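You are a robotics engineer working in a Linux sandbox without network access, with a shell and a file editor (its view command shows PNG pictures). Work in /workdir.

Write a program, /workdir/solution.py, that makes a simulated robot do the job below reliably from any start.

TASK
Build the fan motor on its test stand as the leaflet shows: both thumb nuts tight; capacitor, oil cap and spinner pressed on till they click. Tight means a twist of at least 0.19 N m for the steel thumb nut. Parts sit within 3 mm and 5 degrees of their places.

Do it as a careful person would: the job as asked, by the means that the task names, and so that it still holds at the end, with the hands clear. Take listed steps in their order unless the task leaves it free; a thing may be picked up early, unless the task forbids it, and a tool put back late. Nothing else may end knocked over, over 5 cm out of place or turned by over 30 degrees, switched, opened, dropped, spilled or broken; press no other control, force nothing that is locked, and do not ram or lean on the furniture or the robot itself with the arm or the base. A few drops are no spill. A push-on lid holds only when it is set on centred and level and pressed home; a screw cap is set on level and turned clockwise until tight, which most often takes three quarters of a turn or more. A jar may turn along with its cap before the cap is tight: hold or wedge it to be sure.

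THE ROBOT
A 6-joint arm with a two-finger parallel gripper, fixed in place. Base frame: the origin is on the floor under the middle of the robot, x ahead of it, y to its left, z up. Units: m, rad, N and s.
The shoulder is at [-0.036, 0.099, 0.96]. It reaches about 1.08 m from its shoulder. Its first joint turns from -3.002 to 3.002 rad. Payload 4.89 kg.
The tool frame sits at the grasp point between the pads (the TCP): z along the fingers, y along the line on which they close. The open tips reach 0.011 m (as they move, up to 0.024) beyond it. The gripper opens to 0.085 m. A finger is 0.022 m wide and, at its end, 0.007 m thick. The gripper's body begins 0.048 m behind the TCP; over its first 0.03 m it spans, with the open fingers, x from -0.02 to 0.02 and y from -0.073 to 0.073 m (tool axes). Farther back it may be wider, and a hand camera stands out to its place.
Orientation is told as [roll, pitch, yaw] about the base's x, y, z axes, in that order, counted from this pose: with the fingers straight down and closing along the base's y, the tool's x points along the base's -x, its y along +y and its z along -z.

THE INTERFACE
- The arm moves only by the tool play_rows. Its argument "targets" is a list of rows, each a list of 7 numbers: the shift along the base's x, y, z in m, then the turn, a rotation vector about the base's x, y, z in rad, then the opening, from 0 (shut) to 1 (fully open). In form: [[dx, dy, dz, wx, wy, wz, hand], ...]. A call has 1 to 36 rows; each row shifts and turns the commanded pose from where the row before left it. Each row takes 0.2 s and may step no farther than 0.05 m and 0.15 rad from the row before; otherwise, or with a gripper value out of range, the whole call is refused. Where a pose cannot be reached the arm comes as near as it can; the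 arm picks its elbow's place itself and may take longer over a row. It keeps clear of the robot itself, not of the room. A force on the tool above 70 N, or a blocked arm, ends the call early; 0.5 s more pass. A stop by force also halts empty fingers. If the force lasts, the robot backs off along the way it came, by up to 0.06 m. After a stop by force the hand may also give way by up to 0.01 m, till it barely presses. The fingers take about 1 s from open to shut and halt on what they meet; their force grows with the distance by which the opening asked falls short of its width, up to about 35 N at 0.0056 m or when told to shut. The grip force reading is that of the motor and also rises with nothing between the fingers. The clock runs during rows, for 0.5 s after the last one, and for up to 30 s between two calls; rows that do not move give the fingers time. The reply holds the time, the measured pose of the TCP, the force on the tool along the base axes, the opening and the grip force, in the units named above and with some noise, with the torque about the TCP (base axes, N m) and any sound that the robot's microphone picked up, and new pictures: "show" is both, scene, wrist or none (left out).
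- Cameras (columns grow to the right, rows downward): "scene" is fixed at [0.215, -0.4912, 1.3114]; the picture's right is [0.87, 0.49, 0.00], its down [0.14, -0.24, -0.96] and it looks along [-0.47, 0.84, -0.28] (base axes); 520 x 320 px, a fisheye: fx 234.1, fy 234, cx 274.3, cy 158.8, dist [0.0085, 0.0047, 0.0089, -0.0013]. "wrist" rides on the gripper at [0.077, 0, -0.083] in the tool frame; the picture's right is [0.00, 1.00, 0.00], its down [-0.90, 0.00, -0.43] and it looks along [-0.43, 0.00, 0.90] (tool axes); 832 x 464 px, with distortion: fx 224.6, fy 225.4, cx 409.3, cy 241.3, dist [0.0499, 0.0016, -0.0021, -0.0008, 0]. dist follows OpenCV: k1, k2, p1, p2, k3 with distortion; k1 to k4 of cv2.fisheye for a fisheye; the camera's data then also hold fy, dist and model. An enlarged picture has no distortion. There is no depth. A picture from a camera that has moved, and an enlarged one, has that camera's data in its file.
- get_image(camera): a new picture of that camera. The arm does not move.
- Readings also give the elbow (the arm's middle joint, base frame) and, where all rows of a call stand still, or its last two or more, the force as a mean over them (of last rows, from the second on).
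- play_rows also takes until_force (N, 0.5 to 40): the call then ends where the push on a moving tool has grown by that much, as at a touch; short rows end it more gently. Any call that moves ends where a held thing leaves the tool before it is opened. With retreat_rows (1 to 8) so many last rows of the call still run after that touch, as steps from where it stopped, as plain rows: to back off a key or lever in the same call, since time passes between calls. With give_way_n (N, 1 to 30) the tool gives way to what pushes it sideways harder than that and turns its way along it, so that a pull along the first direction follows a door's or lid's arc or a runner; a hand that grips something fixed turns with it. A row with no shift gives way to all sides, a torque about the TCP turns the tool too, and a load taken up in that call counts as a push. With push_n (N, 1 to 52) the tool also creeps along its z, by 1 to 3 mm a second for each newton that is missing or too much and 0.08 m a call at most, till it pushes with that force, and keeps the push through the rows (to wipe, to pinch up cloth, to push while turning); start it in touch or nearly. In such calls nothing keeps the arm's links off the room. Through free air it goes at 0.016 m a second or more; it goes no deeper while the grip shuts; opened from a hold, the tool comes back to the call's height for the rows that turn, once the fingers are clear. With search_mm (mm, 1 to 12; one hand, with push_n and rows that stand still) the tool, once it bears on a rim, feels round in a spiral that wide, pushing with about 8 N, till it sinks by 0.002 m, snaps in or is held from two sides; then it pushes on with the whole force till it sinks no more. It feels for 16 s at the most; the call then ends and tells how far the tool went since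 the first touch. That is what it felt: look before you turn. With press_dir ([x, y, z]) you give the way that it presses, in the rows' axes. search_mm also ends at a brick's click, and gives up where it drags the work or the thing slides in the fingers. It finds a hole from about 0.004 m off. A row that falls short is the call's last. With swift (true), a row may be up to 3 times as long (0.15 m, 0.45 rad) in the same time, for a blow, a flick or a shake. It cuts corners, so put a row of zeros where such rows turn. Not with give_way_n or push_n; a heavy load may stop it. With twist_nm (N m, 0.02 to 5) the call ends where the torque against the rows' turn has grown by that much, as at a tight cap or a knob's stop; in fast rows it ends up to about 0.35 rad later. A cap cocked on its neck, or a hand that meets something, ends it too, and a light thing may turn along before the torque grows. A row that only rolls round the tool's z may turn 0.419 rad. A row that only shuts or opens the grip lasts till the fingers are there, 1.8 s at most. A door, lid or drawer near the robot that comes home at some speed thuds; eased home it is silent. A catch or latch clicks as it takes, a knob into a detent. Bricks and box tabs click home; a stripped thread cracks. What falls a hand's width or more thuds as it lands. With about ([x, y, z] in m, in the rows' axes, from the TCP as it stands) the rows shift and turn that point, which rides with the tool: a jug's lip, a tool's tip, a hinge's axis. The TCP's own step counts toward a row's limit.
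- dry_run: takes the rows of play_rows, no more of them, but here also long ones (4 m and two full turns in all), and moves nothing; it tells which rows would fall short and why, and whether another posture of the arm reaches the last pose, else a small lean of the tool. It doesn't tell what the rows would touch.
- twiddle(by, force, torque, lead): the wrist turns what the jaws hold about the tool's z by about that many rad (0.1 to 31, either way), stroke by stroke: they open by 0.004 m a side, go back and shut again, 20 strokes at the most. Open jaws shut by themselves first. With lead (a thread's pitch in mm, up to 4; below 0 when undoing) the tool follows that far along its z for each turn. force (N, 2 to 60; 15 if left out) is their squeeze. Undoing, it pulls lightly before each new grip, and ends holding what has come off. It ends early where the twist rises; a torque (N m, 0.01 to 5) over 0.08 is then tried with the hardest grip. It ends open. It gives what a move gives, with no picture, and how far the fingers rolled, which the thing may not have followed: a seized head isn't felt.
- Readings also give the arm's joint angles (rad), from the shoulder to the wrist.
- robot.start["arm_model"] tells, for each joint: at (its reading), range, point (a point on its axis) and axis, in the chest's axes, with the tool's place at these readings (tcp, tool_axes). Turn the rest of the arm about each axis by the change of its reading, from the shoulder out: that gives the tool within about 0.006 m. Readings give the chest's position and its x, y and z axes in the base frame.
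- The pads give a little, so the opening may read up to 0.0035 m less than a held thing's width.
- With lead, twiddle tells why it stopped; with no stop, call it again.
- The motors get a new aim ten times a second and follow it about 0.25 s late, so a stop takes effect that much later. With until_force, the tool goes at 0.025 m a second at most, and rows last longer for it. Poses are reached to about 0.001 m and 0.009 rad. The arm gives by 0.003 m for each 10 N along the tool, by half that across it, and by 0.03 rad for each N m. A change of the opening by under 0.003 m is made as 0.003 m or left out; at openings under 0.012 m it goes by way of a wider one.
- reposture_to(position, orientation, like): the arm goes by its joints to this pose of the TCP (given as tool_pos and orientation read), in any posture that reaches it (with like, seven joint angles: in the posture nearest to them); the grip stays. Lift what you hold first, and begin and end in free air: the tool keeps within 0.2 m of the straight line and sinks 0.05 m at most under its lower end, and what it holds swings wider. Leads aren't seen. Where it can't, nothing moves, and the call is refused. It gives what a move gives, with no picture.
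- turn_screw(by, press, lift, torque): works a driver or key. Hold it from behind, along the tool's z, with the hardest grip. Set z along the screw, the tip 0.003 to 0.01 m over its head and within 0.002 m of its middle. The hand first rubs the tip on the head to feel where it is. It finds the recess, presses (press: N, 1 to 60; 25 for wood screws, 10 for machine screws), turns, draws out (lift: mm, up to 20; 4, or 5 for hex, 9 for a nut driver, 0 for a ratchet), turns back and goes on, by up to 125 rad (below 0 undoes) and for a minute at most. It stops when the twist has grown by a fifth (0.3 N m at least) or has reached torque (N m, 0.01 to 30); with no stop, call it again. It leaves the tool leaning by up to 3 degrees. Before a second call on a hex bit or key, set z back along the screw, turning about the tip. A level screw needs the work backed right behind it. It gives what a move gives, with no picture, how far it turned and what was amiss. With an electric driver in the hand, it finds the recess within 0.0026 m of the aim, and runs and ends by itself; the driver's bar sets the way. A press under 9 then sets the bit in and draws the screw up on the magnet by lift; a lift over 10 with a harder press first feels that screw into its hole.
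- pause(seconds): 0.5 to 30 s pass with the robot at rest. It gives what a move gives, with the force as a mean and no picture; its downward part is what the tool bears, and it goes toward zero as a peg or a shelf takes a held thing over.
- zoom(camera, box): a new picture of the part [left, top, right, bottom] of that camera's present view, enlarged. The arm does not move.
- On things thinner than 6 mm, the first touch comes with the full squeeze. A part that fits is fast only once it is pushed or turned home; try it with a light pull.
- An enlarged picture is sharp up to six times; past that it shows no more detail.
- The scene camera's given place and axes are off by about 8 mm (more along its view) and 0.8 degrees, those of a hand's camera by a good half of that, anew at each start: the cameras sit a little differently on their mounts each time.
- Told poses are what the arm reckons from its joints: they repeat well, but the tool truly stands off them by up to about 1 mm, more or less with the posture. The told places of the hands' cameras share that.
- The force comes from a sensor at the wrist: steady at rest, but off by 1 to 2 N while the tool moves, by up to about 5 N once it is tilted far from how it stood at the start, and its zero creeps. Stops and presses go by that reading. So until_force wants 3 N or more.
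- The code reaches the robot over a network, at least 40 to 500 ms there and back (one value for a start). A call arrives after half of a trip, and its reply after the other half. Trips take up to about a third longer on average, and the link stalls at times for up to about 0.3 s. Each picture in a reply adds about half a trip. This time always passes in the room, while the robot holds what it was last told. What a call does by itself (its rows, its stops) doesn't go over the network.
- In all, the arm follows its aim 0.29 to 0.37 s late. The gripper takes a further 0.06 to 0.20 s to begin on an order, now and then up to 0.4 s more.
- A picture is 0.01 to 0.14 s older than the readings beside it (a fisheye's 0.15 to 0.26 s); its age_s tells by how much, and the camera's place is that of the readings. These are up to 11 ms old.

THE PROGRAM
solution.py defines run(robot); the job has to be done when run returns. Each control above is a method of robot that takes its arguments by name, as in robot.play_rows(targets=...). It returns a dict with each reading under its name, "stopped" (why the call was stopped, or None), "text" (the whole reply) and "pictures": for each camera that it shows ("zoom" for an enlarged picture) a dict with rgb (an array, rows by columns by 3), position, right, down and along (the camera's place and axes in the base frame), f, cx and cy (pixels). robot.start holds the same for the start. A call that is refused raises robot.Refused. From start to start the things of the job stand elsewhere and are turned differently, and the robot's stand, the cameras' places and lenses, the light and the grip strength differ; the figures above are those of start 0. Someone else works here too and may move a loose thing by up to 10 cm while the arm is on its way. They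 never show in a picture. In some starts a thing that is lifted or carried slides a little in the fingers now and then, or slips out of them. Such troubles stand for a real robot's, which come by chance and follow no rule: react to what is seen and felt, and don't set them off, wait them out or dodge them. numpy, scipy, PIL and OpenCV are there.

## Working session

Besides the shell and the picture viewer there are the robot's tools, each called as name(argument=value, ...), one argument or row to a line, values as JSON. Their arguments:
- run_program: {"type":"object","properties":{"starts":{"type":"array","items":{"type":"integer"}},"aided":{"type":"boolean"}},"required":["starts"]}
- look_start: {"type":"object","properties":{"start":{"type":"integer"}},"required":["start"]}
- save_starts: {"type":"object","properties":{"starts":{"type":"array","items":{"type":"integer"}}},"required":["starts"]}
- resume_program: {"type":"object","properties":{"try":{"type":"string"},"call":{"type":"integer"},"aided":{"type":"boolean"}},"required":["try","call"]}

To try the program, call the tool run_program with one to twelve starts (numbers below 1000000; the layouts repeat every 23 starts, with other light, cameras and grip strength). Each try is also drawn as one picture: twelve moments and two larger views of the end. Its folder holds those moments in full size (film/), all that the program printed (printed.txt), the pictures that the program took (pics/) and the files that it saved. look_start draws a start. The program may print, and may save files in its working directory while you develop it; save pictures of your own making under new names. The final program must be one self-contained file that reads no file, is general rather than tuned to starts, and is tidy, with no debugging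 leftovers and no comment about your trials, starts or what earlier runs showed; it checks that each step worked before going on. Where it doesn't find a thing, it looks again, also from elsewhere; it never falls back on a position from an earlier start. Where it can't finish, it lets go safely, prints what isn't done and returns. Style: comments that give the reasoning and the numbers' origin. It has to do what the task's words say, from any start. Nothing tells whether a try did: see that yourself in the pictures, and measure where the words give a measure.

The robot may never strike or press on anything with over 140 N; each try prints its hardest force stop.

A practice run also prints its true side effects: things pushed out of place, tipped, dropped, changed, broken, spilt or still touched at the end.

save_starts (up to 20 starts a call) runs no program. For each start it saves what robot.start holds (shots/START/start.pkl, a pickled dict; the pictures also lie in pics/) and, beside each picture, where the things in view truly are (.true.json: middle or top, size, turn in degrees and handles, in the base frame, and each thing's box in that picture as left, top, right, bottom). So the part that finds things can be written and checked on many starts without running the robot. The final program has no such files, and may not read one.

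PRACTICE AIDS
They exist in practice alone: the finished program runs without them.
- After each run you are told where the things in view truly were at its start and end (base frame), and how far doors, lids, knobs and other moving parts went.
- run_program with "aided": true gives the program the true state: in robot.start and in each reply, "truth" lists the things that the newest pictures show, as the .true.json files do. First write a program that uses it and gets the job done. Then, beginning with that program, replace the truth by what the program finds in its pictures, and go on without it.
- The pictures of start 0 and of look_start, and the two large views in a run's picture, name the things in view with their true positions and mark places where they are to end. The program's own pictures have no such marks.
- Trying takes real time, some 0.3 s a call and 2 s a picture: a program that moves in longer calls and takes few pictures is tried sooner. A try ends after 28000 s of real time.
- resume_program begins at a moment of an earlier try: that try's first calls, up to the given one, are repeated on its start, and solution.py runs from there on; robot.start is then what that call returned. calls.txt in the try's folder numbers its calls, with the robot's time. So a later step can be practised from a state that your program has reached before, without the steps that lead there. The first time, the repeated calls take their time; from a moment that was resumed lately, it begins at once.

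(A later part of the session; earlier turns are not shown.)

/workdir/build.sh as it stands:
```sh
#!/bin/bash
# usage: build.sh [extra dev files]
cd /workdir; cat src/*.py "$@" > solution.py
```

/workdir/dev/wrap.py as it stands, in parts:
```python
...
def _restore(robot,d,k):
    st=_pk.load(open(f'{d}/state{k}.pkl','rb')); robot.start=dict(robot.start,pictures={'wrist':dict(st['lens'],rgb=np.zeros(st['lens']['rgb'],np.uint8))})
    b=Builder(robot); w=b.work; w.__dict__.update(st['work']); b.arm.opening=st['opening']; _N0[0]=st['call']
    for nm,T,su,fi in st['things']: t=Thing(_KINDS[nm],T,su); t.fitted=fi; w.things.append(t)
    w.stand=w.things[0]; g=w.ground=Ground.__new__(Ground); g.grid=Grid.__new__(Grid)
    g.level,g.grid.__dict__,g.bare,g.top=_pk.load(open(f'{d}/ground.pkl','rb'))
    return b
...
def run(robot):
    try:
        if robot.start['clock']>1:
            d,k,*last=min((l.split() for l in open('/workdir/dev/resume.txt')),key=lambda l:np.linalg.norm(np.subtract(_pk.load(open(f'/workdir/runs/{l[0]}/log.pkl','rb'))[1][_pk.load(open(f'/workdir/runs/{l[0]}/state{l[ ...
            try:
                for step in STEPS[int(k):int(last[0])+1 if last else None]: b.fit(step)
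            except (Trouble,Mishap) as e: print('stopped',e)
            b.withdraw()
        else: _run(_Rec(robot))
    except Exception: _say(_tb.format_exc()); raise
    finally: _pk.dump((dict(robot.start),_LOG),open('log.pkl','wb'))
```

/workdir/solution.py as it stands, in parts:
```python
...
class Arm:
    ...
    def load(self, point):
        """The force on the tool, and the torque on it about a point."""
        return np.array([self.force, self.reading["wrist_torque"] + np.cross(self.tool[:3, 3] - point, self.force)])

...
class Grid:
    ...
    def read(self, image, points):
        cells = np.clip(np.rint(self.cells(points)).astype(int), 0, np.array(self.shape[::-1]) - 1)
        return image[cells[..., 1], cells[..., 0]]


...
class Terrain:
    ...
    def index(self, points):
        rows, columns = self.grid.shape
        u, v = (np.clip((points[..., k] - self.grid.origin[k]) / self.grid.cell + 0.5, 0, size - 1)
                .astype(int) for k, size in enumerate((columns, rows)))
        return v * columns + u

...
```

```bash
cd /workdir && python3 - <<'E'
import re
s=open('dev/wrap.py').read()
i=s.index("d,k,*last=min("); j=s.index(" b=_restore(")
s=s[:i]+"d,k,*last=min((l.split() for l in open('/workdir/dev/resume.txt')),key=lambda l:np.linalg.norm(np.float64(l[3:])-robot.start['tool_pos']))[:3];"+s[j:]
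open('dev/wrap.py','w').write(s)
E
cat > dev/mkresume.py <<'E'
"""usage: mkresume.py RUN:K:LAST ... -> dev/resume.txt, prints the calls"""
import pickle,sys
with open('/workdir/dev/resume.txt','w') as f:
  for a in sys.argv[1:]:
    d,k,last=a.split(':'); s,l=pickle.load(open(f'/workdir/runs/{d}/log.pkl','rb')); c=pickle.load(open(f'/workdir/runs/{d}/state{k}.pkl','rb'))['call']
    p=[e[2]['tool_pos'] for e in l[:c] if 'tool_pos' in e[2]][-1]; print(d,k,last,*p,file=f); print(d,c)
E
python3 dev/mkresume.py 040_start1017:9:9 040_start2028:9:9 040_start2106:12:12; cat dev/resume.txt; ./build.sh dev/wrap.py; python3 -m py_compile solution.py; cat src/*.py | awk 'length>120'
```

```text
040_start1017 440
040_start2028 405
040_start2106 899
040_start1017 9 9 0.5472 0.3878 0.9675
040_start2028 9 9 0.6303 0.5302 0.9676
040_start2106 12 12 0.5384 0.6178 0.9848
```

resume_program(
  try="040_start1017",
  call=440,
  aided=true,
)

```text
start 1017: the program ran to its end; ended at 1151 s after 97 calls; force stops 0; side effects: none; picture: runs/041_start1017/film.png
truly, at the start (base frame, m): motor test stand middle [0.486, 0.491, 0.812], turned -38.0 degrees; rubber mount middle [0.227, 0.62, 0.776], turned -136.0 degrees; rubber mount middle [0.51, 0.672, 0.768], turned 60.0 degrees; red rear bracket middle [0.377, 0.623, 0.786], turned 137.0 degrees; sleeve bearing middle [0.259, 0.577, 0.776], turned -114.0 degrees; felt ring middle [0.237, 0.718, 0.778], turned -45.0 degrees; sleeve bearing middle [0.303, 0.797, 0.776], turned -163.0 degrees; felt ring middle [0.279, 0.675, 0.778], turned -45.0 degrees; wound stator middle [0.431, 0.664, 0.785], turned -47.0 degrees; cage rotor middle [0.581, 0.602, 0.82], turned -103.0 degrees; yellow spacer middle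 [0.635, 0.492, 0.765], turned -158.0 degrees; silver front bracket middle [0.45, 0.755, 0.774], turned 131.0 degrees; teal fan blade middle [0.833, 0.28, 0.781], turned 45.0 degrees; steel thumb nut middle [0.627, 0.343, 0.778], turned -96.0 degrees; steel thumb nut middle [0.72, 0.223, 0.778], turned -45.0 degrees; black oil cap middle [0.721, 0.363, 0.777], turned 13.0 degrees
truly, at the end (base frame, m): motor test stand middle [0.486, 0.491, 0.812], turned -37.0 degrees; rubber mount middle [0.457, 0.513, 0.781], turned 150.0 degrees; red rear bracket middle [0.487, 0.491, 0.8], turned 142.0 degrees; sleeve bearing middle [0.259, 0.577, 0.776], turned -114.0 degrees; felt ring middle [0.237, 0.718, 0.778], turned -45.0 degrees; wound stator middle [0.487, 0.491, 0.821], turned 142.0 degrees; cage rotor middle [0.487, 0.491, 0.85], turned -102.0 degrees; silver front bracket middle [0.486, 0.491, 0.843], turned 143.0 degrees; teal fan blade middle [0.833, 0.28, 0.781], turned 45.0 degrees; steel thumb nut middle [0.627, 0.343, 0.778], turned -96.0 degrees; steel thumb nut middle [0.72, 0.223, 0.778], turned -45.0 degrees; black oil cap middle [0.721, 0.363, 0.777], turned 13.0 degrees; cream spinner middle [0.655, 0.24, 0.779], turned -136.0 degrees; blue run capacitor middle [0.513, 0.42, 0.794], turned 10.0 degrees; rotor board middle [0.686, 0.325, 0.775], turned -45.0 degrees; stator board middle [0.325, 0.679, 0.769], turned -45.0 degrees
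silver bracket: the fingers did not close on it as they should; trying again
```

resume_program(
  try="040_start2028",
  call=405,
  aided=true,
)

```text
start 2028: the program ran to its end; ended at 1182 s after 151 calls; force stops 0; side effects: none; picture: runs/042_start2028/film.png
truly, at the start (base frame, m): motor test stand middle [0.565, 0.63, 0.812], turned 156.0 degrees; rubber mount middle [0.349, 0.677, 0.776], turned -7.0 degrees; rubber mount middle [0.402, 0.788, 0.776], turned -89.0 degrees; red rear bracket middle [0.378, 0.718, 0.788], turned -45.0 degrees; sleeve bearing middle [0.293, 0.684, 0.776], turned -111.0 degrees; felt ring middle [0.272, 0.824, 0.778], turned -45.0 degrees; sleeve bearing middle [0.373, 0.608, 0.767], turned 143.0 degrees; felt ring middle [0.315, 0.781, 0.778], turned -45.0 degrees; wound stator middle [0.475, 0.774, 0.785], turned -123.0 degrees; cage rotor middle [0.707, 0.539, 0.832], turned -43.0 degrees; yellow spacer middle [0.696, 0.486, 0.774], turned 120.0 degrees; silver front bracket middle [0.346, 0.863, 0.782], turned -45.0 degrees; teal fan blade middle [0.867, 0.431, 0.783], turned -112.0 degrees; steel thumb nut middle [0.591, 0.46, 0.778], turned -132.0 degrees; steel thumb nut middle [0.728, 0.343, 0.778], turned 137.0 degrees; black oil cap middle [0.682, 0.298, 0.777], turned 178.0 degrees
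truly, at the end (base frame, m): motor test stand middle [0.565, 0.63, 0.812], turned 156.0 degrees; rubber mount middle [0.533, 0.645, 0.781], turned -17.0 degrees; red rear bracket middle [0.566, 0.63, 0.8], turned 156.0 degrees; sleeve bearing middle [0.373, 0.608, 0.767], turned 143.0 degrees; felt ring middle [0.315, 0.781, 0.778], turned -45.0 degrees; wound stator middle [0.566, 0.63, 0.821], turned 156.0 degrees; cage rotor middle [0.566, 0.631, 0.85], turned -34.0 degrees; silver front bracket middle [0.565, 0.63, 0.843], turned -24.0 degrees; teal fan blade middle [0.867, 0.431, 0.783], turned -112.0 degrees; steel thumb nut middle [0.591, 0.46, 0.778], turned -132.0 degrees; steel thumb nut middle [0.728, 0.343, 0.778], turned 137.0 degrees; black oil cap middle [0.682, 0.298, 0.777], turned 178.0 degrees; cream spinner middle [0.621, 0.334, 0.779], turned -162.0 degrees; blue run capacitor middle [0.524, 0.693, 0.794], turned 135.0 degrees; rotor board middle [0.722, 0.423, 0.775], turned -43.0 degrees
silver bracket: it slipped out of the fingers; trying again
silver bracket: it slipped out of the fingers; trying again
```

resume_program(
  try="040_start2106",
  call=899,
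  aided=true,
)

```text
start 2106: the program ran to its end; ended at 2120 s after 135 calls; force stops 0; side effects: none; picture: runs/043_start2106/film.png
truly, at the start (base frame, m): motor test stand middle [0.593, 0.51, 0.812], turned -146.0 degrees; rubber mount middle [0.332, 0.507, 0.776], turned -158.0 degrees; rubber mount middle [0.354, 0.477, 0.776], turned 119.0 degrees; red rear bracket middle [0.419, 0.54, 0.782], turned 11.0 degrees; sleeve bearing middle [0.392, 0.81, 0.768], turned -44.0 degrees; felt ring middle [0.272, 0.682, 0.778], turned -45.0 degrees; sleeve bearing middle [0.523, 0.617, 0.767], turned -15.0 degrees; felt ring middle [0.315, 0.64, 0.778], turned -45.0 degrees; wound stator middle [0.449, 0.647, 0.785], turned -45.0 degrees; cage rotor middle [0.748, 0.428, 0.829], turned -146.0 degrees; yellow spacer middle [0.636, 0.412, 0.765], turned -15.0 degrees; silver front bracket middle [0.346, 0.721, 0.782], turned -45.0 degrees; teal fan blade middle [0.841, 0.253, 0.783], turned 142.0 degrees; steel thumb nut middle [0.589, 0.308, 0.778], turned -122.0 degrees; black oil cap middle [0.662, 0.151, 0.777], turned 179.0 degrees; cream spinner middle [0.686, 0.308, 0.779], turned -7.0 degrees
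truly, at the end (base frame, m): motor test stand middle [0.593, 0.51, 0.812], turned -146.0 degrees; rubber mount middle [0.563, 0.49, 0.781], turned 160.0 degrees; red rear bracket middle [0.592, 0.51, 0.8], turned 33.0 degrees; sleeve bearing middle [0.593, 0.51, 0.858], turned -132.0 degrees; felt ring middle [0.272, 0.682, 0.778], turned -45.0 degrees; wound stator middle [0.593, 0.51, 0.821], turned -146.0 degrees; cage rotor middle [0.592, 0.51, 0.85], turned -134.0 degrees; silver front bracket middle [0.593, 0.51, 0.843], turned -147.0 degrees; teal fan blade middle [0.841, 0.253, 0.783], turned 142.0 degrees; steel thumb nut middle [0.623, 0.531, 0.86], turned -142.0 degrees; steel thumb nut middle [0.563, 0.49, 0.86], turned -131.0 degrees; black oil cap middle [0.662, 0.151, 0.777], turned 179.0 degrees; cream spinner middle [0.686, 0.308, 0.779], turned -7.0 degrees; blue run capacitor middle [0.517, 0.508, 0.794], turned 92.0 degrees; rotor board middle [0.722, 0.276, 0.775], turned -43.0 degrees; stator board middle [0.361, 0.643, 0.769], turned -45.0 degrees
```

```bash
cd /workdir && for r in 041_start1017 042_start2028 043_start2106; do echo == $r; grep -v '^    #' runs/$r/trace.txt | cut -c1-200; done
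```

```text
== 041_start1017
STEP 9 silver bracket at call 440
  #447 confirm silver bracket True s0.43 [560.73 776.61 786.78] tilt117.5 yaw144.7 | true d[-103.8  -12.8   -6.5] tilt 54 (est 118) cpu11
  #456 take raised Mishap('silver bracket: the fingers did not close on it as they should')
  #465 confirm silver bracket True s0.48 [530.81 749.49 771.36] tilt62.3 yaw144.7 | true d[-87.7  -5.3  -3.6] tilt 54 (est 62) cpu10
  #485 confirm silver bracket True s0.67 [440.71 747.04 765.49] tilt54.6 yaw131.1 | true d[ 1.  -0.3  0.7] tilt 54 (est 55) cpu0
  #485 seek silver bracket cpu8
  #485 challenge silver bracket replaced=True s0.67 cpu8
  #492 see_hold True still- s0.58/0.58 moved [-0.02  0.08  0.23] [-0.15 -0.59 -0.11] | true d[ 1.  -0.5  0.9] tilt 54 (est 54) cpu0
  #493 take c8.0 w24.0/24.0 ff32 phi47 pick7 place48 goal [ 498.4  -115.56   -0.  ] tilt0.0 yaw-52.5 last look s0.61 cpu0
  #497 see_hold True still0.71 s- moved [0. 0. 0.] [0. 0. 0.] | true d[-0.1 -0.5  0.4] tilt 1 (est 0) cpu0
  #501 set_down [810.4   96.37 759.93] tilt0.3 yaw-90.1 cpu0
  #508 confirm silver bracket True s0.60 [808.94  96.65 760.08] tilt1.8 yaw89.8 | true d[ 0.6 -0.6 -0.6] tilt 0 (est 2) cpu5
  #515 see_hold True still- s0.61/0.61 moved [-0.06  0.24  0.09] [-1.62 -0.13  0.07] | true d[-0.1 -0.4  0.7] tilt 0 (est 1) cpu0
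  #516 take c1.0 w36.0/36.0 ff32 phi2 pick2 place0 goal [-0.   0.  69.5] tilt0.0 yaw0.0 last look s0.57 cpu0
  #520 see_hold True still0.77 s- moved [0. 0. 0.] [0. 0. 0.] | true d[ 0.9 -0.1  1. ] tilt 1 (est 0) cpu0
  #521 fit_stand v1 s0.56 [ 0.17  0.01 -0.  ] tilt0.0 yaw0.4 cpu0
  #529 insert  cpu0
  #535 fit_stand v2 s0.60 [ 0.15 -0.01 -0.  ] tilt0.0 yaw-0.1 cpu0
  #535 fit_rotor tip [  0.07   0.4  148.95] s0.53 | true d[ 1.2 -0.9  1.2] tilt 0 (est 0) cpu0
  #535 seat silver bracket 0.1 s0.67 [-0.33 -0.39 69.57] tilt0.5 yaw0.4 | true d[ 0.7 -0.5  0. ] tilt 0 (est 1) cpu0
  #535 fit DONE silver bracket t1146 mem251 cpu43
== 042_start2028
STEP 9 silver bracket at call 405
  #411 confirm silver bracket True s0.73 [346.2  862.77 768.9 ] tilt0.0 yaw135.0 | true d[-0.2  0.2 -0.4] tilt 0 (est 0) cpu1
  #418 see_hold True still- s0.62/0.62 moved [-0.06  0.06 -0.06] [-0.2  -0.1   0.03] | true d[0.4 0.3 0.6] tilt 0 (est 0) cpu0
  #419 take c1.1 w36.0/35.9 ff34 phi6 pick6 place6 goal [-0.   0.  69.5] tilt0.0 yaw180.0 last look s0.59 cpu0
  #422 insert raised Mishap('silver bracket: it slipped out of the fingers')
  #429 confirm silver bracket False s0.73 [344.33 855.93 906.96] tilt0.2 yaw-45.5 | true d[  -4.4   -6.  -138.5] tilt 0 (est 0) cpu5
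  #447 confirm silver bracket True s0.69 [339.87 850.5  768.94] tilt0.7 yaw140.6 | true d[ 0.  -0.6 -0.4] tilt 0 (est 1) cpu0
  #447 seek silver bracket cpu5
  #454 see_hold True still- s0.63/0.63 moved [-0.02  0.01  0.05] [ 0.38 -0.03 -0.11] | true d[ 0.2 -0.7  0.6] tilt 0 (est 0) cpu0
  #455 take c1.1 w36.0/35.9 ff34 phi0 pick1 place0 goal [-0.   0.  69.5] tilt0.0 yaw180.0 last look s0.71 cpu0
  #459 insert raised Mishap('silver bracket: it slipped out of the fingers')
  #468 fit_stand v2 s0.66 [ 0.22  0.08 -0.01] tilt0.0 yaw0.0 cpu0
  #468 fit_rotor tip [  0.02  -0.89 148.57] s0.50 | true d[0.  0.4 1.2] tilt 0 (est 0) cpu0
  #479 seat silver bracket None s0.69 [ -0.94  -0.24 162.44] tilt0.3 yaw-179.8 | true d[ -11.6  126.1 -162.2] tilt 54 (est 0) cpu21
  #485 confirm silver bracket False s0.69 [566.54 629.98 922.67] tilt0.3 yaw-24.0 | true d[ -11.6  126.1 -162.2] tilt 54 (est 0) cpu11
  #503 confirm silver bracket True s0.66 [544.34 754.68 766.08] tilt54.4 yaw100.8 | true d[-0.1 -0.7  0.1] tilt 54 (est 54) cpu1
  #503 seek silver bracket cpu65
  #510 see_hold True still- s0.66/0.66 moved [0.02 0.03 0.06] [-0.34 -0.17  0.05] | true d[-0.4 -0.9  0.2] tilt 54 (est 54) cpu0
  #511 take c9.6 w24.0/24.2 ff33 phi62 pick8 place44 goal [-424.62  271.82    2.13] tilt18.0 yaw114.2 last look s0.64 cpu0
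  #515 see_hold True still0.78 s- moved [0. 0. 0.] [0. 0. 0.] | true d[ 0.7 -0.2 -0.4] tilt 18 (est 18) cpu0
  #519 set_down [841.37 208.14 762.73] tilt18.2 yaw-89.8 cpu0
  #525 confirm silver bracket True s0.64 [840.8  208.07 760.23] tilt0.0 yaw89.4 | true d[ 0.2 -0.1 -0.7] tilt 0 (est 0) cpu6
  #532 see_hold True still- s0.69/0.69 moved [-0.03  0.04  0.26] [-0.15 -0.44  0.07] | true d[ 0.5 -0.2  0.6] tilt 0 (est 0) cpu0
  #533 take c0.6 w36.0/35.9 ff34 phi0 pick0 place0 goal [ 0.   0.  69.5] tilt0.0 yaw180.0 last look s0.67 cpu0
  #537 see_hold True still0.94 s- moved [0. 0. 0.] [0. 0. 0.] | true d[ 0.2 -0.6  0.2] tilt 0 (est 0) cpu0
  #538 fit_stand v1 s0.65 [-0.11 -0.35 -0.  ] tilt0.0 yaw0.2 cpu0
  #547 insert  cpu0
  #554 fit_stand v2 s0.64 [-0.06 -0.11  0.  ] tilt0.0 yaw-0.0 cpu0
  #554 fit_rotor tip [  0.06  -0.66 149.39] s0.53 | true d[0.1 0.4 0.4] tilt 0 (est 0) cpu0
  #554 seat silver bracket 0.2 s0.73 [ 0.37  0.08 69.69] tilt0.1 yaw-180.0 | true d[-0.3 -0.3 -0.4] tilt 0 (est 0) cpu0
  #554 fit DONE silver bracket t1176 mem258 cpu123
== 043_start2106
STEP 12 bearing at call 899
  #955 confirm bearing True s0.66 [397.3  814.56 767.23] tilt90.4 yaw-45.1 | true d[-0.4  0.4  0.8] tilt 90 (est 90) cpu1
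  #955 seek bearing cpu10
  #960 confirm bearing True s0.70 [397.29 814.56 766.85] tilt90.2 yaw-44.6 | true d[-0.4  0.4  1.2] tilt 90 (est 90) cpu1
  #967 see_hold True still- s0.79/0.79 moved [0.18 0.02 0.01] [-0.02  0.15  0.  ] | true d[-0.3  0.4  1.2] tilt 90 (est 90) cpu0
  #968 take c9.4 w15.6/15.2 ff34 phi90 pick6 place0 goal [ 228.49 -464.89    7.79] tilt90.0 yaw-161.8 last look s0.75 cpu0
  #971 see_hold True still0.98 s- moved [0. 0. 0.] [0. 0. 0.] | true d[-0.5 -0.4  0.6] tilt 90 (est 90) cpu0
  #975 set_down [144.53 770.11 766.9 ] tilt90.0 yaw-49.9 cpu0
  #982 confirm bearing True s0.75 [144.49 770.09 767.64] tilt90.0 yaw173.4 | true d[-0.7  0.9  0.4] tilt 90 (est 90) cpu1
  #989 see_hold True still- s0.64/0.64 moved [0.38 0.05 0.2 ] [-0.06  0.31  0.01] | true d[-0.1  1.2  0.7] tilt 90 (est 90) cpu0
  #990 take c6.9 w15.6/15.2 ff34 phi75 pick15 place50 goal [ 230.16 -458.57    3.29] tilt25.0 yaw161.3 last look s0.74 cpu0
  #993 see_hold True still0.95 s- moved [0. 0. 0.] [0. 0. 0.] | true d[-0.7  0.3  0.4] tilt 155 (est 25) cpu0
  #997 set_down [146.86 763.43 763.3 ] tilt24.9 yaw15.1 cpu0
  #1004 confirm bearing True s0.88 [147.4  763.6  759.62] tilt0.0 yaw-1.8 | true d[-0.4  0.4  0.4] tilt 180 (est 0) cpu1
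  #1011 see_hold True still- s0.85/0.85 moved [0.19 0.06 0.04] [-0.24  0.02  0.  ] | true d[-0.7  0.5  0.4] tilt 180 (est 0) cpu0
  #1012 take c6.8 w15.6/15.2 ff34 phi0 pick0 place0 goal [ 0.  0. 91.] tilt0.0 yaw180.0 last look s0.78 cpu0
  #1015 see_hold True still0.20 s0.86/0.88 moved [-0.04  0.   -2.07] [-0.07 -0.11  0.  ] | true d[-0.6  0.3 -0.1] tilt 180 (est 0) cpu0
  #1016 fit_stand v1 s0.80 [-0.11 -0.12 -0.  ] tilt0.0 yaw0.0 cpu0
  #1025 insert  cpu0
  #1032 fit_stand v2 s0.61 [ 0.15  0.02 -0.  ] tilt0.0 yaw-0.0 cpu0
  #1032 fit_rotor tip [  0.71  -0.5  149.34] s0.44 | true d[-0.5  0.2  1.1] tilt 0 (est 1) cpu0
  #1032 seat bearing -0.5 s0.74 [ 0.35  0.1  90.46] tilt0.4 yaw180.0 | true d[0.4 0.4 0.9] tilt 180 (est 0) cpu0
  #1032 fit DONE bearing t2114 mem255 cpu19
```

```bash
cd /workdir && ./build.sh && python3 -m py_compile solution.py && awk 'length>120' solution.py; cp solution.py dev/final_candidate_3.py; grep -c "" solution.py; grep -n "open(\|truth\|pickle" solution.py; python3 -m pyflakes solution.py 2>/dev/null | head
```

```text
2332
1172:    def in_the_open(self, point):
1177:        return [seed for seed in super().seeds(kind) if self.in_the_open(seed)]
```

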